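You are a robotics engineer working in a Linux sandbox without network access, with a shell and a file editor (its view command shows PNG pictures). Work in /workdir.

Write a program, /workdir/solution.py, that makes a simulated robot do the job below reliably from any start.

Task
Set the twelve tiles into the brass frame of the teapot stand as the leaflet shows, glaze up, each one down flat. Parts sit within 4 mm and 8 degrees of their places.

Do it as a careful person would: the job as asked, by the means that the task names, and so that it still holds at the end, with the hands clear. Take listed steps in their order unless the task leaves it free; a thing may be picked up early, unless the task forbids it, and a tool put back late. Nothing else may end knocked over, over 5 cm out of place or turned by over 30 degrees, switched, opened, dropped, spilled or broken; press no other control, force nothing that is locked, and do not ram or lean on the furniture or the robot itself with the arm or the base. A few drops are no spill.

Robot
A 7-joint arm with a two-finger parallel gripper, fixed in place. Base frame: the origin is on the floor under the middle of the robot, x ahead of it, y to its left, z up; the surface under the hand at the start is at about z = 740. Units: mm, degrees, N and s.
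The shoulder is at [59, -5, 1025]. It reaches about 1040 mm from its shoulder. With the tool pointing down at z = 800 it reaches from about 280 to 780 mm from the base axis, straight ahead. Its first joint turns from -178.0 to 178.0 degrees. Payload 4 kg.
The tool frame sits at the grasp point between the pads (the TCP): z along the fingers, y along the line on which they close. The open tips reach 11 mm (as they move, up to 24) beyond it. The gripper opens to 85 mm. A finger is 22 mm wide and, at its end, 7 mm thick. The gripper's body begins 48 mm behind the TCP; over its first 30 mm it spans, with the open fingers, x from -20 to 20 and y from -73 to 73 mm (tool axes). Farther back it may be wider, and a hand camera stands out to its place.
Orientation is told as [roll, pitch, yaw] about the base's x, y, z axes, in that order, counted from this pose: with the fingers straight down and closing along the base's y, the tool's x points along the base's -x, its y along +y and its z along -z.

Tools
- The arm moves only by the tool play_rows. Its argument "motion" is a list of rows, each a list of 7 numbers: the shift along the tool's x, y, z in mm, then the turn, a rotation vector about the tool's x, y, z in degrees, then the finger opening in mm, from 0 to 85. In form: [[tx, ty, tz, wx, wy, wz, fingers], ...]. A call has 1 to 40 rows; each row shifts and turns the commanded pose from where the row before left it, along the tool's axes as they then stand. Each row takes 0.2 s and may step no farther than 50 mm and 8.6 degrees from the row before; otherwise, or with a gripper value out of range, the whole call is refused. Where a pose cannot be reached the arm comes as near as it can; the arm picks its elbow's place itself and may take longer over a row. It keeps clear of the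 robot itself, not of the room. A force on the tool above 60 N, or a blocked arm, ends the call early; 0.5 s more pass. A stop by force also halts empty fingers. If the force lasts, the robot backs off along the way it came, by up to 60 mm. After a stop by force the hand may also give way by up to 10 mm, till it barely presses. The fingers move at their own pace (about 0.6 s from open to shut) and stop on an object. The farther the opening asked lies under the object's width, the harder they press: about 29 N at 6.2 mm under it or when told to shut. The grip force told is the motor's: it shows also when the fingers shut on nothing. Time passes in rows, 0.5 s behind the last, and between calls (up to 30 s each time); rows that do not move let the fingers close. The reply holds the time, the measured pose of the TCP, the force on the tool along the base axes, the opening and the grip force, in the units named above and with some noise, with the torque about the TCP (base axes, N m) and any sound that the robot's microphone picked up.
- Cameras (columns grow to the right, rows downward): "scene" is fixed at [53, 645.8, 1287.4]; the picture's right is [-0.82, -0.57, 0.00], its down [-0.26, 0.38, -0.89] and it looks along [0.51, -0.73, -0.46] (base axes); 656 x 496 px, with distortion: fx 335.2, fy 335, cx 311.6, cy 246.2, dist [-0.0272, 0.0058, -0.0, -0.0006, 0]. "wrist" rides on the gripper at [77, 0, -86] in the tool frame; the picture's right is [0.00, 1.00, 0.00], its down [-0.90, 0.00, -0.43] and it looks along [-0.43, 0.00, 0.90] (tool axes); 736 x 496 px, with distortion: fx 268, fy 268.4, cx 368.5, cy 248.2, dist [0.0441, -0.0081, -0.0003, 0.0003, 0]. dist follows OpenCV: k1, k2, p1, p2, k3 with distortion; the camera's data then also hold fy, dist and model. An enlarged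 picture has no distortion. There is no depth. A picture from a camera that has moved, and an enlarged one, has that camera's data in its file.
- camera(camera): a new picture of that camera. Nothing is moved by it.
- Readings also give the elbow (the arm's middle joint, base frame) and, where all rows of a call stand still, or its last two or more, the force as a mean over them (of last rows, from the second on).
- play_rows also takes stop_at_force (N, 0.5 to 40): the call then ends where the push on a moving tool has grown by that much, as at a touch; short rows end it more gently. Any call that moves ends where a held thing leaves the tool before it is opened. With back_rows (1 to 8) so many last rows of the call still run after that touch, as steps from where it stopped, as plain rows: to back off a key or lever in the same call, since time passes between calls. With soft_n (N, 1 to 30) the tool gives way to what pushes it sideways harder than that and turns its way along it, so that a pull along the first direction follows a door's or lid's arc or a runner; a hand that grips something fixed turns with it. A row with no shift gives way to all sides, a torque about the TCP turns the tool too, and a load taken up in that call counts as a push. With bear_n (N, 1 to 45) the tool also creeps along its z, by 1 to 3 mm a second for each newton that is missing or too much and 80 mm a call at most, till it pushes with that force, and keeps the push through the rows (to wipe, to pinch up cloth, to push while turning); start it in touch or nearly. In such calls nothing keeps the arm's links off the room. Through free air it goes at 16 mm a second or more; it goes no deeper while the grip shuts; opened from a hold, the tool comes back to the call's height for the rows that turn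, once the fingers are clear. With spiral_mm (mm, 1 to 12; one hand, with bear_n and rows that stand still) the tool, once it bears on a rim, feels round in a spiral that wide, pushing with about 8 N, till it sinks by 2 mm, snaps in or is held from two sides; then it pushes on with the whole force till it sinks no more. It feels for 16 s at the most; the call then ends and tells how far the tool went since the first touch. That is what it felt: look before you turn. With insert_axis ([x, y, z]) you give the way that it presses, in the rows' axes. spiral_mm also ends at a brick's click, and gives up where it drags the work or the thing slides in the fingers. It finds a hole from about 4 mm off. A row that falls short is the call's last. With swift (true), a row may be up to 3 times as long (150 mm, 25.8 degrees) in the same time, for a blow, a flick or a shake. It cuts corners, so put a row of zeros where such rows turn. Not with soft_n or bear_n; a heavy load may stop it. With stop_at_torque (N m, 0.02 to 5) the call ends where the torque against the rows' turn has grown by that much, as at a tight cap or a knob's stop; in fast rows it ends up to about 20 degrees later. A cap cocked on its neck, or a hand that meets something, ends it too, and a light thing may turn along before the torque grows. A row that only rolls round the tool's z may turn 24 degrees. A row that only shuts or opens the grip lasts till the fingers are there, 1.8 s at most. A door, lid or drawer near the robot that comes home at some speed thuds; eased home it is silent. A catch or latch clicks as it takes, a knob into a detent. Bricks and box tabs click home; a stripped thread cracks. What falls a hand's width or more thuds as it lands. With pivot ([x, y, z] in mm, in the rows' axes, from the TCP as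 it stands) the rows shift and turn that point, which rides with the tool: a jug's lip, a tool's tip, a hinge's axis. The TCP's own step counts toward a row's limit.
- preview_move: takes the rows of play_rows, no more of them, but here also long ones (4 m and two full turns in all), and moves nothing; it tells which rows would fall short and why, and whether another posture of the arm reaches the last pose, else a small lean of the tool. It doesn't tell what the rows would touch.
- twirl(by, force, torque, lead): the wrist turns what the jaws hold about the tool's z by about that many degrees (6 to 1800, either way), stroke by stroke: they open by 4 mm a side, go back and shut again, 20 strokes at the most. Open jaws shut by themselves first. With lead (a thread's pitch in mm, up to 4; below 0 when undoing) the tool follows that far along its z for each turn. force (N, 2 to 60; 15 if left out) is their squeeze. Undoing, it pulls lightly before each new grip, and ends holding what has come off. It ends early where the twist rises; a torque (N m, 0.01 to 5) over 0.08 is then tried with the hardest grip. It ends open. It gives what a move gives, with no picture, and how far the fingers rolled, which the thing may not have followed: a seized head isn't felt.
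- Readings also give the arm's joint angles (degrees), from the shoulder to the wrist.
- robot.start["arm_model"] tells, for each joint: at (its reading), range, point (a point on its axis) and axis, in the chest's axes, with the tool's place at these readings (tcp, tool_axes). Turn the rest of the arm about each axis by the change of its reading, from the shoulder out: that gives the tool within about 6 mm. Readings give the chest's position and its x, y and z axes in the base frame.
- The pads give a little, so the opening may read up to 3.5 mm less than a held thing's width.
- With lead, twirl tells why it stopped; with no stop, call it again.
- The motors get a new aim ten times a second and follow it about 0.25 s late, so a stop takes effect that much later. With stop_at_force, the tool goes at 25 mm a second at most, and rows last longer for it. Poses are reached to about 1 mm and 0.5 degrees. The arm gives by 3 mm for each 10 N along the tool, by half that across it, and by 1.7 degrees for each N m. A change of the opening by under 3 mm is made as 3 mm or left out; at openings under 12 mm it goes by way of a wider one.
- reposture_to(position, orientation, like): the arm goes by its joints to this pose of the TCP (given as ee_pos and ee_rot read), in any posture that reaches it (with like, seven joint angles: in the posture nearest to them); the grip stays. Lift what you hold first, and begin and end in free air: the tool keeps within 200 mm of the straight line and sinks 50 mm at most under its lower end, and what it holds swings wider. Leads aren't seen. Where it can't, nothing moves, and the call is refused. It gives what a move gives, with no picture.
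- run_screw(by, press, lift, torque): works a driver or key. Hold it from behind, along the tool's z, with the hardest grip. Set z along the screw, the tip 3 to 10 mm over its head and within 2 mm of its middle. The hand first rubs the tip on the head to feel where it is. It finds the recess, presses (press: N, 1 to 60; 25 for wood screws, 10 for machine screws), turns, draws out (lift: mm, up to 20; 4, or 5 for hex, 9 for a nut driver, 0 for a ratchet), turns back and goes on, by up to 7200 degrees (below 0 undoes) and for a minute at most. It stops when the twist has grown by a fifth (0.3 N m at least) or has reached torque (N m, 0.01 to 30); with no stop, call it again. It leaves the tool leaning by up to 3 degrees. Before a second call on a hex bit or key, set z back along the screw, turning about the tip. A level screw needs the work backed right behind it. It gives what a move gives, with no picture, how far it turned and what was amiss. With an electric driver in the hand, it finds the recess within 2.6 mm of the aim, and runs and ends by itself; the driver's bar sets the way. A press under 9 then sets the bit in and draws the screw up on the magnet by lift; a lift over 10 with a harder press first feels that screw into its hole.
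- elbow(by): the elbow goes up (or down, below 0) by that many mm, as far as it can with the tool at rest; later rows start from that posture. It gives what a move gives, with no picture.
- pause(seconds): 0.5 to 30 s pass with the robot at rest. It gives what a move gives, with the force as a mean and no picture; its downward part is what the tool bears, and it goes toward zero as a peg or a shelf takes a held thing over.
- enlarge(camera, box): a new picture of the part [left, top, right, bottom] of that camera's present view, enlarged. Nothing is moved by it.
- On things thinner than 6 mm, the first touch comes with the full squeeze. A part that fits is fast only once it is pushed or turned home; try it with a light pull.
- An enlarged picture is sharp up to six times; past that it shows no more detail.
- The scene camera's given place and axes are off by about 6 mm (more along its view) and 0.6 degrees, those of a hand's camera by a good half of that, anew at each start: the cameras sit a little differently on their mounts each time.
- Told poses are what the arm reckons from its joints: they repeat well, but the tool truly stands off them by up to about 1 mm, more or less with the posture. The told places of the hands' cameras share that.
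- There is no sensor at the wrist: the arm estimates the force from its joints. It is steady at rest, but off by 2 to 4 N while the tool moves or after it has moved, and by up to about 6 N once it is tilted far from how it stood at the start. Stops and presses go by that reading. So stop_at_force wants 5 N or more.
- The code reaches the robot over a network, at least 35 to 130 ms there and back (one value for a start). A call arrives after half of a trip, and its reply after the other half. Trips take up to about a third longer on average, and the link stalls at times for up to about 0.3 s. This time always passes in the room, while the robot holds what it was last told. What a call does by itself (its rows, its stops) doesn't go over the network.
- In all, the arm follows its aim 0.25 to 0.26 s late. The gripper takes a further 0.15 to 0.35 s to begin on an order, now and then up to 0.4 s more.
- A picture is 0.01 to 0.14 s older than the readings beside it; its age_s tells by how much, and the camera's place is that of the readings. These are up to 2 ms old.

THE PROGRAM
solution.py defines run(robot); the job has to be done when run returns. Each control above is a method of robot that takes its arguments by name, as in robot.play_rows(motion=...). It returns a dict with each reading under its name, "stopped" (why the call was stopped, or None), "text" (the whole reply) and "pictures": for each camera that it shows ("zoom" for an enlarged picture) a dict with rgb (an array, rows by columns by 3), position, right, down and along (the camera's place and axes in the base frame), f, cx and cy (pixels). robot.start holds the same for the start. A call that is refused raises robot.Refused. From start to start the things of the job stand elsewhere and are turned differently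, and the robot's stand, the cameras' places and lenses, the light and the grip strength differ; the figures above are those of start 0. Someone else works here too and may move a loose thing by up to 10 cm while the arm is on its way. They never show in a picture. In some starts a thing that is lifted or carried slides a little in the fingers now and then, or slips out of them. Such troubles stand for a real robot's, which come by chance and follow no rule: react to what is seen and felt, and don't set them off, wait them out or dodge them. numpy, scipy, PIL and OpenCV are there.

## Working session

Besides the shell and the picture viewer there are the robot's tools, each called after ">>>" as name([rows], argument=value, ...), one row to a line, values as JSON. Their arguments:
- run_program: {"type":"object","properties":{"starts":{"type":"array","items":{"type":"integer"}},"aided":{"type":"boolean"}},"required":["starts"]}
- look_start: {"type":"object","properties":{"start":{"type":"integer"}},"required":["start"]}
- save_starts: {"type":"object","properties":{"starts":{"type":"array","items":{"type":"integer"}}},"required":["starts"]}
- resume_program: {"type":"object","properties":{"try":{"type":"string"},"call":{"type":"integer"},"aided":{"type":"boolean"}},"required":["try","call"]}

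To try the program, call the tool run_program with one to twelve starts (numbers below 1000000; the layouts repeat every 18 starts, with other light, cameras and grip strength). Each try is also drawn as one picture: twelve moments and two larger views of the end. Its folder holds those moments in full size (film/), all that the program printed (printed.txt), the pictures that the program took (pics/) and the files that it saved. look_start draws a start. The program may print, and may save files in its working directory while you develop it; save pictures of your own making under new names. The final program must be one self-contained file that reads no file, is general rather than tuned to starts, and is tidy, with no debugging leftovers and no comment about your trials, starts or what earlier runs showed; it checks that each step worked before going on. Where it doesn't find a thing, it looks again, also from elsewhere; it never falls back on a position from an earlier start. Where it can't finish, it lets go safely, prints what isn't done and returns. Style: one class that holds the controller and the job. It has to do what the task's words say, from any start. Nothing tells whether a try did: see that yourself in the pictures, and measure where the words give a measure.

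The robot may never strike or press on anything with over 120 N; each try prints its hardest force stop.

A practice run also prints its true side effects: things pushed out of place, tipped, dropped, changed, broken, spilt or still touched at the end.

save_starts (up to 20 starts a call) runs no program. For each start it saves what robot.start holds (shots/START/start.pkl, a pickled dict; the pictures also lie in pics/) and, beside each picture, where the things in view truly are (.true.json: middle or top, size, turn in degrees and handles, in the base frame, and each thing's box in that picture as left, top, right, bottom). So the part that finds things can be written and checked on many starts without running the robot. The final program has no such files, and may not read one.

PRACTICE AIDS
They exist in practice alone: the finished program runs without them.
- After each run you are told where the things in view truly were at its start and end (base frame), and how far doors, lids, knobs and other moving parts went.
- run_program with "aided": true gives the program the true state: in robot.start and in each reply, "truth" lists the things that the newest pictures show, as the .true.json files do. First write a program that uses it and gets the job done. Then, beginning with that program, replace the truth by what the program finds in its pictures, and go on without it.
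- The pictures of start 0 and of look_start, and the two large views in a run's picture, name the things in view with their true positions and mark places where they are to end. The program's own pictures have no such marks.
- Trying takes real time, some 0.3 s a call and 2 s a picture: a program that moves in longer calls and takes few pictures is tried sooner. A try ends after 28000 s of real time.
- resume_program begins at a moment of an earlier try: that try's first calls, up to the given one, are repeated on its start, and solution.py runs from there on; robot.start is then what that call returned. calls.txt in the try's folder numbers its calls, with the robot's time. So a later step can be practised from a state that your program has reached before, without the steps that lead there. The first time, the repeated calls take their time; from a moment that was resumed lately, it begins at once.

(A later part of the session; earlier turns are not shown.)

```bash
cd /workdir && grep -h "TROUBLE\|SABO\|SLID\|PARKED\|TOLD\|PUSHPLAN\|CHECK\|TOOK" runs/031_start7/log.txt | tail -48 | cut -c1-175; for d in runs/031*; do echo $d $(grep -h "SLID \|TOUCH\|NUDGED\|PARKED\|SABO\|TROUBLE" $d/log.txt | awk '{printf "%s%s ", $1, $3}'); done
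```

```text
[159 266s] CHECK 5 e+0.2-0.8/0.96 c+0.6-0.5/0.97 c-0.3+0.0/0.97 c+0.2-0.2/0.98 c+0.3+0.5/0.98 J 1.7 1.8 1.8 1.5
[164 274s] TOOK teal (661.44 -143.48 759.12 y77.9 t0.0) grip 16.76 cost -33 lean 0 hold [ 5.54 0.14 13.56]
[181 298s] CHECK 6 e+0.2-0.8/0.96 c+0.6-0.5/0.97 e+0.0+0.3/0.97 c-0.3+0.0/0.97 c+0.1-0.2/0.97 c+0.3+0.4/0.98 J 1.7 1.7 1.5 1.5
[186 306s] TOOK teal (664.43 354.15 759.11 y77.9 t0.0) grip 16.76 cost -30 lean 0 hold [ 5.7 -0.15 13.7 ]
[203 330s] CHECK 7 e+0.2-0.8/0.97 c+0.6-0.5/0.97 e+0.1+0.3/0.96 c-0.3-0.0/0.97 e-1.2-0.2/0.96 c+0.2-0.2/0.97 c+0.4+0.5/0.98 J 1.7 1.7 1.6 1.5
[208 338s] TOOK teal (664.13 456.47 759.12 y91.0 t0.0) grip 16.76 cost -20 lean 10 hold [ 6.86 -0.18 16.43]
[224 365s] CHECK 8 e+0.2-0.8/0.96 c+0.6-0.5/0.97 e-0.0+0.3/0.97 c-0.2+0.0/0.97 e-0.1+0.1/0.96 e-1.2-0.2/0.96 c+0.2-0.2/0.97 c+0.3+0.4/0.98 J 1.7 1.6 1.5 1.5
[229 375s] TOOK yellow (584.88 -38.73 759.12 y10.7 t0.0) grip 55.0 cost -29 lean 0 hold [-0.64 0.57 11.08]
[231 377s] SABOTAGE yellow 7
[231 381s] TROUBLE in insert the tile slipped out of the fingers
[280 509s] TOLD yellow (626.52 101.44 766.71 y-149.1 t28.6) 0.84
[282 541s] TROUBLE in inspect a tile is not seen in the frame
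[294 564s] TOLD yellow (626.63 101.36 767.15 y30.8 t28.8) 0.81
[306 608s] CHECK 7 e+0.2-0.8/0.97 c+0.6-0.5/0.97 e+0.0+0.3/0.97 e+1.5+0.0/0.96 e+0.1-0.6/0.95 c+0.1-0.2/0.97 c+0.3+0.4/0.98 c!+10.1-4.7/0.93 J 1.3 0.9 1.5 1.4
[306 608s] PUSHPLAN (623.24 153.14 763.84 y-27.4 t0.0) ('(595.31 142.02 783.53 y120.0 t180.0)', '(610.03 150.52 783.53 y120.0 t180.0)', np.float64(3.8646965583797717))
[311 622s] TROUBLE in work the black corner had to be pushed free
[322 647s] TOLD yellow (626.94 101.58 767.32 y79.3 t28.7) 0.92
[326 682s] TOLD black (641.36 158.97 764.11 y-39.5 t0.0) 0.88
[338 724s] CHECK 7 e+0.2-0.8/0.97 c+0.6-0.5/0.97 e+0.0+0.3/0.97 e+1.5+0.0/0.96 e+0.1-0.6/0.95 c+0.2-0.2/0.97 c+0.3+0.4/0.98 c!+19.3-21.0/0.92 J 1.3 0.9 1.5 1.3
[343 736s] TOOK black (641.13 159.73 764.18 y-39.4 t0.0) grip 7.68 cost 83 lean 25 hold [ 7.32 10.48 19.88]
[353 754s] PARKED (647.30 339.10 759.10 y110.0 t0.0)
[353 754s] PUSHPLAN (647.20 339.12 759.09 y110.2 t0.0) ('(633.72 312.10 778.78 y150.0 t180.0)', '(642.22 326.82 778.78 y150.0 t180.0)', np.float64(8.987998004105066))
[360 801s] TROUBLE in work the black corner had to be pushed free
[373 829s] TOLD yellow (626.17 99.40 765.81 y-100.7 t26.6) 0.81
[377 862s] TOLD black (659.31 353.15 759.13 y90.0 t0.0) 0.88
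[389 901s] CHECK 7 e+0.2-0.8/0.97 c+0.6-0.5/0.97 e+0.0+0.3/0.96 e+1.5+0.0/0.96 e+0.1-0.6/0.95 c+0.2-0.2/0.97 c+0.3+0.4/0.98 J 1.3 0.9 1.5 1.4
[389 901s] PUSHPLAN (659.31 353.15 759.13 y90.0 t0.0) ('(636.36 343.85 778.81 y60.0 t180.0)', '(651.08 335.35 778.81 y60.0 t180.0)', np.float64(9.028311399998529))
[394 941s] TROUBLE in work the black corner had to be pushed free
[407 966s] TOLD yellow (626.31 99.18 766.02 y31.5 t26.6) 0.87
[411 1001s] TOLD black (667.86 344.39 759.11 y125.1 t0.0) 0.91
[423 1042s] CHECK 7 e+0.2-0.8/0.96 c+0.6-0.5/0.97 e+0.0+0.3/0.97 e+1.5+0.0/0.96 e+0.1-0.6/0.95 c+0.2-0.2/0.97 c+0.4+0.4/0.99 J 1.3 0.9 1.5 1.3
[423 1042s] PUSHPLAN (667.86 344.39 759.11 y125.1 t0.0) ('(654.39 324.47 778.80 y90.0 t180.0)', '(671.39 324.47 778.80 y90.0 t180.0)', np.float64(9.01439422668875))
[428 1082s] TROUBLE in work the black corner had to be pushed free
[441 1108s] TOLD yellow (626.22 99.52 766.27 y-148.5 t26.6) 0.85
[445 1142s] TOLD black (679.10 340.39 760.65 y160.6 t3.2) 0.83
[457 1185s] CHECK 7 e+0.2-0.8/0.97 c+0.6-0.5/0.97 e+0.0+0.3/0.96 e+1.5+0.0/0.96 e+0.1-0.6/0.95 c+0.2-0.2/0.97 c+0.3+0.4/0.98 J 1.3 0.9 1.5 1.4
[457 1185s] PUSHPLAN (679.10 340.39 760.65 y160.6 t3.2) ('(679.17 317.17 781.18 y120.0 t180.0)', '(693.89 325.67 781.18 y120.0 t180.0)', np.float64(11.391344446937296))
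[464 1230s] TROUBLE in work the black corner had to be pushed free
[477 1258s] TOLD yellow (626.04 99.41 766.21 y-148.5 t26.6) 0.80
[481 1292s] TOLD black (691.17 345.60 759.09 y167.2 t0.0) 0.79
[493 1337s] CHECK 7 e+0.2-0.8/0.96 c+0.6-0.5/0.97 e+0.0+0.3/0.97 e+1.5+0.0/0.96 e+0.1-0.6/0.95 c+0.2-0.2/0.97 c+0.3+0.4/0.98 J 1.3 0.9 1.5 1.3
[493 1337s] PUSHPLAN (691.17 345.60 759.09 y167.2 t0.0) ('(670.73 360.12 778.78 y105.0 t180.0)', '(687.15 364.52 778.78 y105.0 t180.0)', np.float64(8.991406723727664))
[500 1381s] TROUBLE in work the black corner had to be pushed free
[513 1408s] TOLD yellow (625.95 99.47 766.12 y31.5 t26.5) 0.78
[517 1443s] TOLD black (700.12 352.49 759.02 y134.0 t14.0) 0.85
[529 1488s] CHECK 7 e+0.2-0.8/0.96 c+0.6-0.5/0.97 e+0.0+0.3/0.97 e+1.5+0.0/0.96 e+0.1-0.6/0.95 c+0.2-0.2/0.97 c+0.3+0.4/0.98 J 1.3 0.9 1.5 1.4
[529 1488s] PUSHPLAN (700.12 352.49 759.02 y134.0 t14.0) None
[529 1488s] TROUBLE in work no corner tile can be taken
runs/031_start0 [21TOUCH [133TOUCH [242SABOTAGE [242TROUBLE [351SABOTAGE [351TROUBLE
runs/031_start1 [21TOUCH [120SLID [233SLID [233NUDGED [240SABOTAGE [240TROUBLE [276PARKED [293PARKED [329PARKED [363SLID [407SABOTAGE [407TROUBLE
runs/031_start2 [15TOUCH [42TROUBLE [142PARKED [259SABOTAGE [259TROUBLE
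runs/031_start3 [17TOUCH [114PARKED [133TROUBLE [260SABOTAGE [260TROUBLE [296SLID [309NUDGED [354SABOTAGE [354TROUBLE
runs/031_start4 [15TOUCH [210SLID [210NUDGED [217SABOTAGE [217TROUBLE [242TROUBLE [331PARKED [331TROUBLE [399SABOTAGE [399TROUBLE [432TROUBLE
runs/031_start5 [15TOUCH [40TROUBLE [149PARKED [257SLID [257NUDGED [264SABOTAGE [264TROUBLE [300PARKED [311SLID [322SLID [322NUDGED [338NUDGED [400SABOTAGE [400TROUBLE
runs/031_start6 [17TOUCH [42TROUBLE [140PARKED [247SLID [247NUDGED [254SABOTAGE [254TROUBLE [377SABOTAGE [377TROUBLE
runs/031_start7 [15TOUCH [120PARKED [231SABOTAGE [231TROUBLE [282TROUBLE [311TROUBLE [353PARKED [360TROUBLE [394TROUBLE [428TROUBLE [464TROUBLE [500TROUBLE [529TROUBLE
runs/031_start8 [21TOUCH [70TROUBLE [249SABOTAGE [249TROUBLE [326TOUCH [356SABOTAGE [356TROUBLE
runs/031_start9 [15TOUCH [101PARKED [140PARKED [261SABOTAGE [261TROUBLE [352SABOTAGE [352TROUBLE [371TROUBLE [460PARKED [460TROUBLE
```

```bash
cd /workdir && wc -l src/*.py && cat src/f_job.py
```

```text
  329 src/a_geometry.py
   77 src/b_vision.py
  122 src/c_fit.py
  119 src/d_find.py
  117 src/e_arm.py
  808 src/f_job.py
  107 src/z_dev.py
 1679 total

# ----------------------------------------------------------------- the job

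class TileSetter:
    """The controller and the job. A step that goes wrong raises RuntimeError."""

    def __init__(self, robot):
        self.robot, self.reading = robot, robot.start
        self.shoulder = robot.start["chest position"] + SHOULDER
        self.aimed, self.opening = self.tool, OPEN          # what the arm and the fingers were last told
        self.mount_error = np.eye(4)
        self.table = 740.0
        self.frame = self.leaflet = None
        self.trays, self.tiles = [], []
        self.held = self.hold = self.taken_from = None      # a tile, its pose in the tool and before
        self.failed_grips = []
        self.handled = None                                 # the tile that the hand went for last
        self.calibrated = False

    # ---- the room

    def things(self, without=None):
        known = [self.frame, self.leaflet, *self.trays, *self.tiles]
        return [thing for thing in known if thing is not None and thing is not without and thing is not self.held]

    def floor_at(self, point):
        """The height of the frame's floor, a tray's or the table, whichever lies at a point."""
        for thing, half, depth in [(self.frame, (66, 66), TILE), *((t, (112, 122), TRAY_DEPTH) for t in self.trays)]:
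            if (abs((point[:2] - thing.pose[:2, 3]) @ thing.pose[:2, :2]) < half).all():
                return thing.pose[2, 3] - depth
        return self.table

    def resting_pose(self, place):
        """The pose of a tile that lies flat there."""
        return pose(*place[:2, 3], self.floor_at(place[:3, 3]) + TILE, yaw_of(place))

    def put_frame(self, place):
        """Notes where the frame stands; the tiles that are set go with it."""
        for tile in self.tiles:
            if tile.slot:
                tile.pose = place @ inv(self.frame.pose) @ tile.pose
        self.frame.pose = place

    # ---- reach and room to move

    @property
    def tool(self):
        roll, pitch, yaw = self.reading["ee_rot"]
        return pose(*self.reading["ee_pos"], yaw, pitch, roll) @ pose(pitch=180)

    def bearing(self, point):
        return np.degrees(np.arctan2(point[1] - self.shoulder[1], point[0] - self.shoulder[0]))

    def posture(self, tool):
        """A tool pose as the wrist's x and y, the TCP's z, roll, pitch and the twist off the arm."""
        wrist = tool[:3, 3] - HAND * tool[:3, 2]
        roll, pitch, head = Rotation.from_matrix((tool @ DOWN)[:3, :3]).as_euler("xyz", degrees=True)
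        return np.array([*wrist[:2], tool[2, 3], roll, pitch, wrap(head - self.bearing(wrist))])

    def tool_at(self, posture):
        x, y, z, roll, pitch, twist = posture
        tool = pose(x, y, z, twist + self.bearing((x, y)), pitch, roll) @ DOWN
        tool[:2, 3] += HAND * tool[:2, 2]
        return tool

    def reaches(self, tool, spare=0.0):
        stretch = norm(tool[:3, 3] - HAND * tool[:3, 2] - self.shoulder)
        lean = tilt_of(tool @ DOWN)
        return 260 < stretch < REACH + spare and abs(self.posture(tool)[5]) <= 190 + spare - 1.5 * lean

    def elbow_and_wrist(self, tool, swing=0.0):
        """Both as seen from the shoulder, with the elbow as low as it gets by that swing from the top."""
        wrist = tool[:3, 3] - HAND * tool[:3, 2] - self.shoulder
        ahead = (UPPER_ARM ** 2 - FOREARM ** 2 + wrist @ wrist) / (2 * norm(wrist))
        above = np.sqrt(max(UPPER_ARM ** 2 - ahead ** 2, 0)) * np.cos(np.radians(swing))
        return ahead * unit(wrist) + above * unit(np.cross(np.cross(wrist, UP), wrist)), wrist

    def wrist_is_bent(self, tool):
        """Whether the hand keeps off the line of the forearm, where the wrist would flip over."""
        elbow, wrist = self.elbow_and_wrist(tool)
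        side = unit(np.cross(wrist, UP))
        return tool[:3, 2] @ np.cross(unit(wrist - elbow), side) + 0.4 * abs(tool[:3, 2] @ side) > 0.06

    def arm_gap(self, tool, swing=15):
        """The room round the hand's body and the arm, whose elbow swings out further as the wrist twists."""
        elbow, wrist = self.elbow_and_wrist(tool, swing + 0.25 * abs(self.posture(tool)[5]))
        links = self.shoulder + np.r_[np.linspace(0.4 * elbow, elbow, 9), np.linspace(elbow, wrist, 9)]
        points = np.r_[apply(tool, HAND_SPHERES[:, :3]), links]
        radii = np.r_[HAND_SPHERES[:, 3], np.full(len(links), 58)]
        return min(gap(points, radii, [self.leaflet] if self.leaflet else []),
                   (points[:, 2] - radii).min() - self.table - FRAME)

    def finger_gap(self, tool, opening, without=None):
        points = apply(tool, finger_points(opening))
        return min(gap(points, 0, self.things(without)), points[:, 2].min() - self.table)

    def can_stand(self, tool, rise=0.0, room=0.0):
        """Whether the arm has reach and room at a pose and that far above it."""
        return (self.reaches(tool) and self.reaches(raised(tool, rise), 8)
                and self.wrist_is_bent(tool) and self.arm_gap(tool) > room)

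    # ---- moving

    def path(self, start, target, step):
        """Tool poses, a row apart, that never twist the wrist past its stop."""
        here, there = self.posture(start), self.posture(target)
        last_joint = self.reading["joint angles"][6]
        here[5] = last_joint + wrap(here[5] - last_joint)
        if abs(here[5] + wrap(there[5] - here[5])) < 190:
            there[5] = here[5] + wrap(there[5] - here[5])
        rough = [self.tool_at(posture) for posture in np.linspace(here, there, 9)]
        steps = np.array([step_of(inv(a) @ b) for a, b in zip(rough, rough[1:])])
        count = 8 * max(norm(steps[:, :3], axis=1).max() / step, norm(steps[:, 3:], axis=1).max() / 8)
        return [self.tool_at(posture) for posture in np.linspace(here, there, int(count) + 2)[1:]]

    def play(self, rows, **options):
        """Plays rows; returns whether all of them ran."""
        for first in range(0, len(rows), 40):
            motion = [[*map(float, row), float(self.opening)] for row in rows[first:first + 40]]
            self.reading = self.robot.play_rows(motion=motion, **options)
            if self.held:
                self.held.pose = self.tool @ self.hold
            if self.held and self.reading["grip_width"] < 3:
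                self.held = None
                raise RuntimeError("the tile slipped out of the fingers")
            if self.reading["stopped"]:
                return False
        return True

    def follow(self, poses, **options):
        """Moves through poses; returns whether the tool got to the last.

        Rows count from the commanded pose, which the readings show only within the arm's play.
        """
        rows = [step_of(inv(a) @ b) for a, b in zip([self.aimed, *poses], poses)]
        try:
            return self.play(rows + [np.zeros(6)], **options)
        finally:
            drift = step_of(inv(poses[-1]) @ self.tool)
            trusted = not self.reading["stopped"] and norm(drift) < 3
            self.aimed = poses[-1] @ pose_of(0.4 * drift) if trusted else self.tool

    def move(self, target, step=20.0):
        if not self.follow(self.path(self.aimed, target, step)):
            raise RuntimeError(f"a move was stopped: {self.reading['stopped']}")

    def feel(self, target, force=7):
        """Moves gently; returns whether the tool got there without touching anything."""
        return self.follow(self.path(self.aimed, target, 3.0), stop_at_force=force)

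    def settle(self, target):
        """While the tool stands off a pose nearby, comes at it afresh from a little higher."""
        for _ in range(4):
            if apart(self.tool, target) < 0.35 and norm(step_of(inv(target) @ self.tool)[3:]) < 0.5:
                return
            self.follow([raised(self.aimed, 1), raised(target, 2), target], stop_at_force=7)

    def set_fingers(self, opening):
        self.opening = min(opening, OPEN)
        self.play(np.zeros((3, 6)))

    def travel(self, target):
        """Goes to a pose in free air; where room is short for the elbow, raises that on the way."""
        if self.arm_gap(target, 55) < 20 and self.reaches(raised(target, 50), 15):
            self.cross(raised(target, 50))
            self.reading = self.robot.elbow(by=200)
        self.cross(target)

    def cross(self, target):
        """Goes to a pose, by way of a higher one where something stands in the way."""
        start, step = self.aimed, 28.0 if self.held else 45.0
        load = apply(self.hold, self.held.shape.body) if self.held else np.zeros((0, 3))
        points = np.r_[finger_points(self.reading["grip_width"])[::5], load]
        for rise in (0, 15, 40, 100, 200):
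            stops = [start, raised(start, rise), raised(target, rise), target] if rise else [start, target]
            legs = [self.path(a, b, step) for a, b in zip(stops, stops[1:])]
            crossing = legs[len(legs) // 2][:-1]
            if all(self.reaches(tool, 15) and self.arm_gap(tool) > -8
                   and gap(apply(tool, points), 0, self.things()) > 3 for tool in crossing):
                break
        else:
            raise RuntimeError("there is no free way")
        if not self.follow(sum(legs, [])):
            raise RuntimeError(f"a move was stopped: {self.reading['stopped']}")
        if norm(self.tool[:3, 3] - target[:3, 3]) > 12:
            raise RuntimeError("the arm fell short of its aim")

    def viewpoint(self, x, y, height):
        return tool_pose(x, y, self.table + height, 0, 25.5)

    def go_to_lookout(self):
        """Rises above all that may stand on the table and takes a posture with the elbow up."""
        lookout = self.viewpoint(400, 90, 380)
        if self.leaflet:
            with suppress(RuntimeError):
                self.travel(self.tool_at([420, 70, lookout[2, 3], *self.posture(self.aimed)[3:]]))
        self.move(raised(self.aimed, max(lookout[2, 3] - self.aimed[2, 3], 0)), 40)
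        angles = Rotation.from_matrix((lookout @ pose(pitch=180))[:3, :3]).as_euler("xyz", degrees=True)
        self.reading = self.robot.reposture_to(position=lookout[:3, 3].tolist(), orientation=angles.tolist(),
                                               like=[15, -10, 0, 110, 0, 50, -15])
        self.aimed = self.tool
        self.set_fingers(OPEN)

    def go_and_face(self, point, distance, twist=0.0, lean=25.0):
        """Aims the camera at a point, with the twist and lean nearest to those asked that are free."""
        for more_twist, more_lean in itertools.product((0, -0.3 * twist, -0.6 * twist, 45, -45),
                                                       (0, 12, -12, 24, -24, 40)):
            tool = tool_pose(0, 0, 0, self.bearing(point) + twist + more_twist, lean + more_lean)
            tool[:3, 3] = point - apply(tool @ CAMERA, np.array([[0, 0, distance]]))[0]
            if self.can_stand(tool):
                return self.travel(tool)
        raise RuntimeError("there is no place to look from")

    # ---- looking

    def look(self, centre=None, half=None):
        """An enlarged picture of a level rectangle, or of all that the hand camera sees."""
        size = np.array([736, 496])
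        low, high = np.zeros(2), size
        if centre is not None:
            lens = Record(camera=self.tool @ CAMERA @ self.mount_error, f=268.0, centre=368 + 248j)
            pixels = project(lens, centre + np.array(list(itertools.product((-1, 1), repeat=3))) * [*half, 8])
            pixels = np.c_[pixels.real, pixels.imag]
            low = np.clip(pixels.min(0), 0, size - 40)
            high = np.clip(pixels.max(0), low + 40, size)
        reply = self.robot.enlarge(camera="wrist", box=[int(v) for v in (*low, *high)])
        return make_view(reply["pictures"]["zoom"], self.mount_error, self.reading["grip_width"])

    def look_at(self, thing, margin=6.0):
        half = 75 if thing is self.frame else thing.shape.radius
        return self.look(thing.pose[:3, 3], (half + margin, half + margin))

    def see_frame(self, doubt=(1.5, 1.0, 0.15, 0.7)):
        """Measures the frame anew from where the camera is; returns the view of it."""
        seen = new_thing("frame", self.frame.pose)
        view = self.look_at(self.frame)
        if fit(seen, [view], doubt, self.tiles) < 0.66:
            raise RuntimeError("the frame is not where it was")
        self.put_frame(pose(*seen.pose[:3, 3], yaw_of(seen.pose)))
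        return view

    def find_furniture(self):
        """Finds the frame, the leaflet and the trays, from one viewpoint after the other."""
        frame, leaflet, trays = None, None, []
        area = (620, 90), (380, 620)
        self.go_to_lookout()
        for viewpoint in (None, (520, 90, 320), (480, -200, 350), (480, 350, 350)):
            if viewpoint:
                self.travel(self.viewpoint(*viewpoint))
            view = self.look()
            frame = frame or find_frame(view, *area, self.table + FRAME)
            for _, place in candidates(view, "tray", *area, self.table + TRAY, 0.5)[:4]:
                tray = new_thing("tray", place)
                if fit(tray, [view], (3, 2, 0.3, 1.5)) > 0.8:
                    tray.pose = pose(*tray.pose[:2, 3], self.table + TRAY, yaw_of(tray.pose))
                    fit(tray, [view], (2, 0.05, 0.02, 0.5))
                    trays.append(tray)
            trays.sort(key=lambda tray: -tray.score)
            trays = trays[:1] + [tray for tray in trays if apart(tray.pose, trays[0].pose) > 200][:1]
            leaflet = leaflet or frame and find_leaflet(view, frame)
            if leaflet and len(trays) == 2 and trays[1].score > 0.87:
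                break
        if not leaflet:
            raise RuntimeError(f"the {'leaflet' if frame else 'frame'} was not found")
        place = turned_like(frame.pose, (self.frame or leaflet).pose)
        self.frame, self.leaflet, self.trays = self.frame or frame, leaflet, trays
        self.put_frame(pose(*place[:2, 3], self.table + FRAME, yaw_of(place)))

    def touch(self, tool):
        """Comes down with the fingers shut until they meet something, at about that pose."""
        self.travel(raised(tool, 40))
        self.set_fingers(SHUT)
        self.move(raised(tool, 15))
        if self.feel(raised(tool, -25)):
            raise RuntimeError("nothing was felt under the fingers")

    def rise(self):
        """Lifts the empty fingers off what they were at, and opens them once they are clear."""
        self.move(raised(self.aimed, 12), 5)
        self.opening = OPEN
        self.move(raised(self.aimed, 28))

    def feel_height(self, point):
        """Presses lightly on a point; returns how high it truly is."""
        self.touch(tool_pose(*point + finger_reach(SHUT) * UP, self.bearing(point)))
        height = self.tool[2, 3] - finger_reach(SHUT)
< truncated lines 296-508 >
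...he tool's pose on a tile in which the shut fingers press on it alone, up to its seat; or None."""
        best = Record(on_tile=None, merit=-np.inf)
        for x, y, head in itertools.product((-5, -2.5, 0, 2.5, 5), (-5, -2.5, 0, 2.5, 5), range(0, 360, 15)):
            on_tile = tool_pose(*tile.shape.middle[0] + [x, y, finger_reach(SHUT)], head)
            tools = [place @ on_tile for place in (tile.pose, seat)]
            room = min(self.finger_gap(raised(tool, -3), SHUT, tile) for tool in tools)
            merit = min(room, 2) - 0.15 * np.hypot(x, y) - abs(self.posture(tools[0])[5]) / 150
            if room > 0 and merit > best.merit and all(self.can_stand(tool, 40) for tool in tools):
                best = Record(on_tile=on_tile, merit=merit)
        return best.on_tile

    # ---- handling

    def take(self, tile, grip):
        """Looks closely at a tile and grips it."""
        self.opening, self.taken_from = grip.opening, tile.pose @ grip.on_tile
        self.handled = tile
        self.travel(raised(self.taken_from, 36))
        refit(tile, self.look_at(tile, 12), 2.5, self.things(tile), 0.6 if toppled(tile) else 0.8)
        if tile.score < (0.6 if toppled(tile) else 0.75):
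            raise RuntimeError(f"the {tile.colour} {tile.kind} is not where it was")
        self.taken_from = tile.pose @ grip.on_tile
        self.move(raised(self.taken_from, 16))
        if not self.feel(self.taken_from):
            raise RuntimeError(f"the fingers touched something at the {tile.colour} {tile.kind}")
        tile.slot, tile.pressed = None, False
        self.set_fingers(SHUT)
        if not -4.5 < self.reading["grip_width"] - grip.width < 2.5:
            raise RuntimeError(f"the fingers did not close on the {tile.colour} {tile.kind}")
        self.held, self.hold = tile, inv(self.tool) @ tile.pose

    def lift(self):
        """Raises the held tile above all that lies on the table."""
        self.move(raised(self.aimed, max(self.table + FRAME + HOVER - TILE - body(self.held)[:, 2].min(), 0)), 10)

    def see_held(self, resting=False):
        """Measures how the tile sits in the fingers; a resting one lies flat on the frame's floor."""
        tile = self.held
        tile.pose = self.resting_pose(self.tool @ self.hold) if resting else self.tool @ self.hold
        refit(tile, self.look_at(tile, 10), 1.5, trust=0.85 if resting else 1)
        if tile.score < 0.72:
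            raise RuntimeError("the tile is not seen in the fingers")
        self.hold = inv(self.tool) @ tile.pose

    def aim(self, seat, height):
        """The tool pose that brings the held tile that high over its seat."""
        return raised(self.frame.pose @ seat, height) @ inv(self.hold)

    def release(self):
        """Opens the fingers a little and rises off the tile."""
        self.held.pose, self.held = self.resting_pose(self.held.pose), None
        self.set_fingers(self.reading["grip_width"] + RELEASE)
        self.rise()

    def over_seat(self, seat):
        """How high the held tile is over its seat, and how far it is off it otherwise."""
        height = self.held.pose[2, 3] - self.frame.pose[2, 3]
        return height, misfit(self.held, raised(self.frame.pose @ seat, height))

    def lower(self, seat, width):
        """Lines the held tile up and lowers it as far as the fingers have room.

        Returns how far that is over the frame's floor, or None if the tile did not get there.
        """
        self.see_frame()
        self.see_held()
        drop = self.release_height(self.aim(seat, 0), width, self.held)
        if drop > 12 or not self.reaches(self.aim(seat, drop), 10) or self.arm_gap(self.aim(seat, drop)) < -4:
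            raise RuntimeError("the tile can't be set as it sits in the fingers")
        if self.over_seat(seat)[1] > 4:
            return None
        self.feel(self.aim(seat, TILE + 2))
        self.settle(self.aim(seat, TILE + 2))
        self.feel(self.aim(seat, drop if drop else -2))
        return drop if self.over_seat(seat)[0] < drop + 2 else None

    def insert(self, seat, width):
        """Brings the held tile into its seat and lets go of it."""
        for _ in range(5):
            self.lift()
            self.travel(self.aim(seat, HOVER))
            drop = self.lower(seat, width)
            if drop is not None:
                self.see_held(resting=not drop and bool(self.reading["stopped"]))
                height, off = self.over_seat(seat)
                if height < drop + 3 and off < 2.5:
                    if self.held.kind != "star":
                        self.settle(self.aim(seat, height))
                    return self.release()
        raise RuntimeError("the tile does not go into its seat")

    def put_down(self, place):
        """Lowers the held tile onto a free place."""
        self.lift()
        self.travel(raised(place, 28) @ inv(self.hold))
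        if not toppled(self.held):
            self.see_held()
        self.move(raised(place, 8) @ inv(self.hold))
        self.feel(raised(place, -2.5) @ inv(self.hold))

    def park(self, place, grip):
        """Leaves the held tile at a free place. One that stood is tipped over there, to lie flat."""
        tile, stood, was_toppled = self.held, stands(self.held), toppled(self.held)
        self.put_down(place @ grip.landing)
        tile.parked = True
        if stood:
            self.held = None
            self.set_fingers(TIPPING)
            self.follow(tipping(tile, place, self.aimed), stop_at_force=7)
            self.move(raised(self.aimed, 40))
            self.opening = OPEN
        else:
            self.release()
        if was_toppled:
            self.find_tiles()

    def slide(self, tile, slot):
        """Draws a tile over the frame's floor into a slot nearby, under the shut fingers; returns whether it could."""
        seat = min((self.frame.pose @ seat for seat in seats(slot)), key=lambda seat: misfit(tile, seat))
        if misfit(tile, seat) > 35 or tile.nudges > 2 or (on_tile := self.plan_slide(tile, seat)) is None:
            return False
        self.handled, tile.nudges = tile, tile.nudges + 1
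        self.touch(tile.pose @ on_tile)
        start, end = (raised(place @ on_tile, self.tool[2, 3] - (place @ on_tile)[2, 3] - 2) for place in (tile.pose, seat))
        self.move(start, 2)
        self.move(end, 2)
        lag = step_of(inv(self.tool) @ end) * [1, 1, 0, 0, 0, 0]        # the arm gives under the drag
        self.play([lag, np.zeros(6)])
        tile.pose = seat
        self.rise()
        self.inspect()
        return True

    def inspect(self):
        """Measures the frame and the tiles on its floor from above, and notes which of them fill a slot."""
        self.go_and_face(self.frame.pose[:3, 3], 165)
        view = self.see_frame()
        inside = [tile for tile in self.tiles if apart(tile.pose, self.frame.pose) < 75
                  and misfit(tile, self.resting_pose(tile.pose)) < 4]
        for tile in inside:
            tile.pose = self.resting_pose(tile.pose)
        for tile in inside:
            flat = refit(tile, view, 1.5, self.things(tile), 0.75 if tile.slot else 0.92)
            tile.slot = next((slot for slot in SLOTS if flat and fills(tile, slot, self.frame)), None)
        if any(tile.score < 0.7 for tile in inside):
            self.tiles = [tile for tile in self.tiles if tile.score >= 0.7]
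            raise RuntimeError("a tile is not seen in the frame")

    # ---- what to do next

    def is_empty(self, slot):
        return not any(tile.slot is slot for tile in self.tiles)

    def is_astray(self, tile):
        return not tile.slot and apart(tile.pose, self.frame.pose) < 90

    def open_slots(self):
        """The empty slots of the first step that is not finished."""
        for step in STEPS:
            slots = [slot for slot in step if self.is_empty(slot)]
            if slots:
                return slots
        return []

    def loose_tiles(self, slots):
        """The tiles for these slots, the nearest first."""
        loose = [tile for tile in self.tiles if not tile.slot and any(slot.colour == tile.colour for slot in slots)]
        return sorted(loose, key=lambda tile: norm(tile.pose[:2, 3]))

    def make_room(self, slots):
        """Shifts a border tile that crowds a star's slot onto its seat; returns whether there was one."""
        for pocket in (self.pocket(slot) for slot in slots if slot.kind == "star"):
            tile = pocket.crowder
            if pocket.joint < (1.0 if len(slots) == 4 else 0.6) and tile.nudges < 3:
                plan = self.plan_setting(tile, [tile.slot])
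                if plan:
                    tile.nudges += 1
                    self.take(tile, plan.grip)
                    self.see_frame()
                    self.see_held(resting=True)
                    self.settle(self.aim(plan.seat, 0))
                    self.release()
                    self.inspect()
                    return True
                if misfit(tile, self.frame.pose @ tile.slot.seat) > 1.5 and self.slide(tile, tile.slot):
                    return True
        return False

    def set_tile(self, tiles, slots):
        """Sets one of the tiles straight into one of the slots; returns whether there was one for that."""
        for tile in tiles:
            plan = self.plan_setting(tile, slots)
            if plan and plan.cost < 45:
                seat = plan.seat
                if tile.kind == "star":
                    seat = self.pocket(plan.slot).seat @ inv(plan.slot.seat) @ seat
                self.take(tile, plan.grip)
                self.insert(seat, plan.grip.width)
                self.inspect()
                return True
        return False

    def shift_tile(self, tiles):
        """Moves one of the tiles to a better place in a tray; returns whether there was one for that."""
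        for tile in tiles:
            for grip in sorted(self.grips(tile, range(-25, 56, 5)), key=lambda grip: grip.cost)[:6]:
                place = self.plan_parking(tile, grip, [slot for slot in SLOTS if self.is_empty(slot)])
                if place is not None:
                    self.take(tile, grip)
                    self.park(place, grip)
                    return True
        return False

    def press_tile(self, slots):
        """Feels whether a tile that looks a little raised in its slot is down; returns whether there was one."""
        for tile, slot in itertools.product(self.loose_tiles(slots), slots):
            flat = self.resting_pose(tile.pose)
            if fills(tile, slot, self.frame) and misfit(tile, flat) < 6 and not tile.pressed:
                height = self.feel_height(apply(tile.pose, tile.shape.middle)[0])
                tile.pose, tile.pressed = flat, True
                tile.slot = slot if height < self.table + FRAME + 0.7 else None
                self.inspect()
                return True
        return False

    def slide_tile(self, tiles):
        """Slides one of the tiles, lying flat near an empty slot, into it; returns whether there was one for that."""
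        empty = [slot for slot in SLOTS if self.is_empty(slot)]
        return any(self.slide(tile, slot) for tile in tiles if misfit(tile, self.resting_pose(tile.pose)) < 2
                   and apart(tile.pose, self.frame.pose) < 75 for slot in self.slots_for(tile, empty))

    def push_tile(self, tiles):
        """Pushes one of the tiles to where it has more room, if it can; everything then has to be seen afresh."""
        for tile in tiles:
            if push := self.plan_push(tile):
                self.handled = tile
                self.travel(raised(push.start, 40))
                self.set_fingers(SHUT)
                self.move(raised(push.start, 16))
                if self.feel(push.start):
                    self.feel(push.end)
                raise RuntimeError(f"the {tile.colour} {tile.kind} had to be pushed free")

    def work(self):
        """Does the next thing that brings the present step on. Tiles astray on the frame come first."""
        slots, self.taken_from = self.open_slots(), None
        due = self.loose_tiles(slots)
        loose = [tile for tile in self.tiles if not tile.slot]
        astray = [tile for tile in loose if self.is_astray(tile)]
        neighbours = [tile for tile in loose if tile.kind != slots[0].kind and not tile.parked
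                      and any(gap(body(other), 0, [tile]) < 20 for other in due)]
        if abs(self.reading["joint angles"][4]) > 90 or self.reading["joint angles"][5] < -5:
            self.go_to_lookout()
        if not (self.press_tile(slots) or self.slide_tile(astray)
                or self.set_tile(astray, slots) or self.shift_tile(astray) or self.push_tile(astray)
                or self.make_room(slots) or self.set_tile(due, slots) or self.shift_tile(due)
                or self.shift_tile(neighbours) or self.push_tile(due)):
            raise RuntimeError(f"no {slots[0].kind} tile can be taken")

    def let_go(self):
        """Puts a held tile down, if it can where it lay before, and lifts the hand clear."""
        if self.held:
            with suppress(RuntimeError):
                self.lift()
                self.travel(raised(self.taken_from, 30))
        if self.held:
            self.feel(raised(self.aimed, self.table - 1 - body(self.held)[:, 2].min()))
            self.release()
        if self.opening == SHUT:
            self.set_fingers(self.reading["grip_width"] + RELEASE)
        self.move(raised(self.aimed, max(self.table + 110 - self.aimed[2, 3], 0)))
        self.opening = OPEN

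    def survey(self):
        """Finds everything afresh, with the hand empty."""
        self.let_go()
        self.find_furniture()
        if not self.calibrated:
            self.calibrate()
            self.find_furniture()
        self.find_tiles()
        if any(apart(tile.pose, self.frame.pose) < 75 for tile in self.tiles):
            self.inspect()

    def run(self):
        surveyed, troubles = False, 0
        for _ in range(70):
            try:
                if not surveyed:
                    self.survey()
                    surveyed = True
                if not self.open_slots():
                    break
                self.work()
                troubles = 0
            except (RuntimeError, self.robot.Refused) as trouble:
                print(f"Looking again: {trouble}.")
                if surveyed and self.taken_from is not None:
                    self.failed_grips.append(self.taken_from)
                surveyed, troubles = False, troubles + 1
                if troubles > 5:
                    break
        with suppress(RuntimeError, self.robot.Refused):
            self.let_go()
        empty = [f"{slot.colour} {slot.kind}" for slot in SLOTS if self.is_empty(slot)]
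        print(f"Not set: {', '.join(empty)}." if empty else "All twelve tiles are set.")


def run(robot):
    TileSetter(robot).run()
```

```bash
cd /workdir && sed -n 294,510p src/f_job.py
```

```text
        def sight(twist, lean, aside):
            centre = self.frame.pose[:3, 3]
            for angles in ((twist, lean), (0.8 * twist, lean + 12)):
                self.go_and_face(centre + [0, aside, 0], 215, *angles)
                view = self.look_at(self.frame, 20)
                if seen := find_frame(view, centre[:2], (125, 125), centre[2]):
                    break
            if not seen or apart(seen.pose, self.frame.pose) > 25:
                raise RuntimeError("the frame is not where it was")
            fit(seen, [view], (3, 4, 0.7, 1.5))
            cameras.append(view.camera)
            sightings.append(turned_like(seen.pose, self.frame.pose))

        sight(0, 20, -60)
        sight(0, 20, 60)
        height = self.feel_height(np.r_[sightings[-1][:2, 3], max(sightings[-1][2, 3], self.frame.pose[2, 3])])
        for twist in (110, -110, 0):
            sight(twist, 0, 0)
        mount_error, place, disagreement = solve_mount(cameras, sightings, height)
        if disagreement > 2.0 or norm(mount_error[:3, 3]) > 25:
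            raise RuntimeError("the views of the frame disagree")
        self.mount_error, self.table, self.calibrated = mount_error, height - FRAME, True
        self.put_frame(place)

    def missing(self, kind):
        """The colours of the tiles of a kind that are not yet found."""
        wanted = Counter(slot.colour for slot in SLOTS if slot.kind == kind)
        return list((wanted - Counter(tile.colour for tile in self.tiles)).elements())

    def is_new(self, tile):
        return tile.colour in self.missing(tile.kind) and all(
            spacing(tile, other) > 14 for other in self.tiles if other.kind == tile.kind)

    def spot_tiles(self, centre, half):
        """Adds the tiles that a picture of a level rectangle shows."""
        view = self.look(np.r_[centre, self.table + 18], half)
        for kind, least in (("star", 0.35), ("edge", 0.5), ("corner", 0.42)):
            colours, found = self.missing(kind), []
            for _, place in candidates(view, kind, centre, half, self.table + 18, least)[:40] if colours else []:
                tile = new_thing(kind, place)
                if len(found) < 10 and glaze_colour(tile, view, [self.leaflet]) in colours:
                    fit(tile, [view], (2, 3, 0.5, 4), [self.leaflet])
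                    tile.colour = glaze_colour(tile, view, [self.leaflet])
                    found.append(tile)
            for tile in sorted(found, key=lambda tile: -tile.score):
                if tile.score > 0.83 and self.is_new(tile) and share_seen(tile, view, [self.leaflet]) > 0.85:
                    tile.pose = self.resting_pose(tile.pose)
                    fit(tile, [view], (1.5, 0.05, 0.05, 1), [self.leaflet])
                    self.tiles.append(tile)

    def tell_fallen(self, tile, views):
        """How a tile that fits two views lies, and which colour it has; None if it is no tile."""
        level = new_thing(tile.kind, self.resting_pose(tile.pose))
        if misfit(tile, level.pose) < 5 and fit(level, views, (1.5, 0.05, 0.05, 2)) > tile.score - 0.04:
            tile = level
        wanted = self.missing(tile.kind)
        colours = [glaze_colour(tile, view, []) for view in (views if stands(tile) else views[:1])]
        tile.colour = next((colour for colour in colours if colour in wanted), None)
        if not tile.colour and tile.kind != "star":
            if not toppled(tile) and colours[0] in CLAY:
                tile = turned_over(tile)
                fit(tile, views, (1.5, 2, 6, 3))
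            if toppled(tile) and tile.score > 0.8:
                tile.colour = wanted[0]
        room = min(gap(body(tile), 0, self.things()), body(tile)[:, 2].min() - self.table)
        return tile if tile.score > 0.7 and abs(room) < 3 and self.is_new(tile) else None

    def spot_fallen(self, point, kinds):
        """Adds the tiles round a point that two close views show, however they lie."""
        centre, views = np.r_[point, self.table + 12], []
        for twist, lean in ((0, 25), (-60 if self.bearing(point) < 0 else 60, 0)):
            self.go_and_face(centre, 250, twist, lean)
            views.append(self.look(centre, (90, 90)))
        grid = point + np.dstack(np.mgrid[-75:76:3, -75:76:3])
        spots = np.dstack([grid, np.apply_along_axis(self.floor_at, 2, grid)])
        for kind in filter(self.missing, kinds):
            for guess in find_fallen(views, kind, spots):
                if self.missing(kind) and (tile := self.tell_fallen(guess, views)):
                    self.tiles.append(tile)

    def find_tiles(self):
        """Seeks the tiles that are not yet set: where one may have fallen, strip by strip, then from close by."""
        odd = [tile for tile in self.tiles if not tile.slot and (tile is self.handled or tilt_of(tile.pose) > 8)]
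        self.tiles = [tile for tile in self.tiles if tile.slot]
        for tile in odd:
            with suppress(RuntimeError):
                self.spot_fallen(tile.pose[:2, 3], [tile.kind])
        for x, y in ((520, 90), (520, -260), (520, 440), (620, 265), (620, -85), (500, 540), (500, -450)):
            if len(self.tiles) < len(SLOTS):
                self.travel(self.viewpoint(x, y, 320))
            for ahead in (140, 320, -40):
                if len(self.tiles) < len(SLOTS):
                    self.spot_tiles((x + ahead, y), (135, 215))
        middle = (self.handled or self.frame).pose[:2, 3]
        cells = np.array(list(itertools.product((520, 650, 780), range(-400, 650, 130))))
        for cell in sorted(cells, key=lambda cell: norm(cell - middle))[:9 if self.handled else None]:
            if len(self.tiles) < len(SLOTS):
                with suppress(RuntimeError):
                    self.spot_fallen(cell, GRIPS)

    # ---- planning

    def grips(self, tile, leans):
        """The ways in which the tile can be taken as it lies, with what each costs."""
        for grip, flipped, lean in itertools.product(grips_for(tile), (0, 1), leans):
            for depth in grip.depths:
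                on_tile = grip_pose(grip, flipped, lean, depth)
                tool, landed = tile.pose @ on_tile, grip.landing @ on_tile
                lands_low = tilt_of(landed @ DOWN) > 56 or landed[2, 0] < -0.5
                if lands_low or not self.can_stand(tool, 40):
                    continue
                play = next((play for play in (12, 6) if self.finger_gap(tool, grip.width + play, tile) > 1.2), 0)
                if play:
                    blind = grip.holds == "limb" and not flipped
                    bite = depth - (grip.holds != "tip") * 11 * abs(np.sin(np.radians(lean)))
                    failures = sum(norm(step_of(inv(failed) @ tool)) < 20 for failed in self.failed_grips)
                    cost = grip.cost + abs(lean) - 2 * min(depth, 10.5) - play + abs(self.posture(tool)[5]) / 15
                    yield Record(on_tile=on_tile, width=grip.width, opening=grip.width + play, landing=grip.landing,
                                 cost=cost + 8 * max(5.5 - bite, 0) + 40 * blind + 25 * failures)

    def release_height(self, tool, width, tile):
        """How far over its place a tile has to be let go, for the fingers to stay clear."""
        points = apply(tool, np.r_[finger_points(width), finger_points(width + RELEASE)])
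        return rise_to_clear(points, 0.5, [self.frame, *(other for other in self.tiles if other is not tile)])

    def pocket(self, slot):
        """The roomiest pose for a star in its slot, its narrowest joint, and the tile that crowds it most."""
        seat = self.frame.pose @ slot.seat
        border = [tile for tile in self.tiles if tile.slot and tile.kind != "star" and apart(tile.pose, seat) < 50]
        steps = np.array([[x, y, 0, 0, 0, turn] for x, y, turn in
                          itertools.product(np.linspace(-1.6, 1.6, 17), np.linspace(-1.6, 1.6, 17), (-1, 0, 1))])
        widths = joints(seat @ pose_of(steps), [self.frame, *border]).min(0)
        best = np.argmax(widths - 0.1 * norm(steps, axis=1))
        crowder = border[np.argmin(joints(seat, border))] if border else None
        return Record(seat=slot.seat @ pose_of(steps[best]), joint=widths[best], crowder=crowder)

    def slots_for(self, tile, slots):
        """Those of the slots that take this tile and that no other loose tile blocks."""
        loose = [other for other in self.tiles if not other.slot and other is not tile]
        return [slot for slot in slots if slot.colour == tile.colour
                and gap(apply(raised(self.frame.pose @ slot.seat, 5), tile.shape.edges[:, :3]), 0, loose) > -1]

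    def plan_setting(self, tile, slots):
        """The best grip and slot for setting a tile straight from where it lies; or None."""
        best, slots = None, self.slots_for(tile, slots)
        for grip in sorted(self.grips(tile, (0, 5, -5, 10, -10, 15, -15, 20)), key=lambda grip: grip.cost):
            for slot in slots:
                for seat in seats(slot):
                    tool = self.frame.pose @ seat @ grip.on_tile
                    cost = grip.cost + abs(self.posture(tool)[5]) / 10
                    if (best is None or cost < best.cost) and self.can_stand(tool, 45, 2):
                        drop = self.release_height(tool, grip.width, tile)
                        cost += 3 * drop
                        if drop < 10.5 and (best is None or cost < best.cost):
                            best = Record(grip=grip, slot=slot, seat=seat, cost=cost)
        return best

    def free_places(self, tile):
        """Level places in the trays with room round them for the tile, the roomiest first."""
        places = []
        for tray, x, y in itertools.product(self.trays, range(-75, 76, 15), range(-90, 91, 15)):
            place = tray.pose @ pose(x, y, TILE - TRAY_DEPTH)
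            room = gap(raised(place, -TILE)[None, :3, 3], 0, [t for t in self.tiles if t is not tile])
            room = min(room, 109 - abs(x), 119 - abs(y)) - tile.shape.radius
            if room > 4 and norm(place[:2, 3] - self.shoulder[:2]) < 690:
                places.append((min(room, 25) - apart(place, tile.pose) / 50, place))
        return [place for _, place in sorted(places, key=lambda entry: -entry[0])]

    def plan_parking(self, tile, grip, slots):
        """A place to put a tile down with this grip, from where it can be set or is off the frame; or None."""
        for place, yaw in itertools.product(self.free_places(tile)[:25], range(0, 360, 20)):
            parked = place @ pose(yaw=yaw)
            tool = parked @ grip.landing @ grip.on_tile
            if (abs(self.posture(tool)[5]) > 100 or not self.can_stand(tool, 40, 2)
                    or self.finger_gap(tool, grip.width + RELEASE, tile) < 2):
                continue
            sweep = [tool, *tipping(tile, parked, tool)] if stands(tile) else []
            if any(self.finger_gap(stop, TIPPING, tile) < 2 for stop in sweep):
                continue
            if self.is_astray(tile):
                return parked
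            before, tile.pose = tile.pose, parked
            plan = self.plan_setting(tile, slots)
            tile.pose = before
            if plan and plan.cost < 30:
                return parked
        return None

    def plan_push(self, tile):
        """From where to where the shut fingers push a tile so that it gains the most room; or None."""
        pushes, points = [], body(tile)
        upper = points[points[:, 2] > points[:, 2].max() - 8]
        for depth, heading, head in itertools.product((4.0, 2.3), range(0, 360, 15), (90, -90)):
            way = pose(yaw=heading)[:3, 0]
            rear = upper[np.argmin(upper @ way)]
            start = tool_pose(*rear - 10 * way + (finger_reach(SHUT) - depth) * UP, heading + head)
            end = pose(*(PUSH + 3) * way) @ start
            rooms = [gap(points + share * PUSH * way + 2 * UP, 0, self.things(tile)) for share in (0.5, 1)]
            if (min(rooms) > -0.5 and self.can_stand(start, 40)
                    and min(self.finger_gap(start, SHUT), self.finger_gap(end, SHUT, tile)) > 1):
                around = np.c_[points[:, :2], np.full(len(points), rear[2] - 6)] + PUSH * way
                pushes.append(Record(start=start, end=end, room=min(gap(around, 0, self.things(tile)), 20)))
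        return max(pushes, key=lambda push: push.room, default=None)

    def plan_slide(self, tile, seat):
        """The tool's pose on a tile in which the shut fingers press on it alone, up to its seat; or None."""
        best = Record(on_tile=None, merit=-np.inf)
        for x, y, head in itertools.product((-5, -2.5, 0, 2.5, 5), (-5, -2.5, 0, 2.5, 5), range(0, 360, 15)):
            on_tile = tool_pose(*tile.shape.middle[0] + [x, y, finger_reach(SHUT)], head)
            tools = [place @ on_tile for place in (tile.pose, seat)]
            room = min(self.finger_gap(raised(tool, -3), SHUT, tile) for tool in tools)
            merit = min(room, 2) - 0.15 * np.hypot(x, y) - abs(self.posture(tools[0])[5]) / 150
            if room > 0 and merit > best.merit and all(self.can_stand(tool, 40) for tool in tools):
                best = Record(on_tile=on_tile, merit=merit)
        return best.on_tile

    # ---- handling
```

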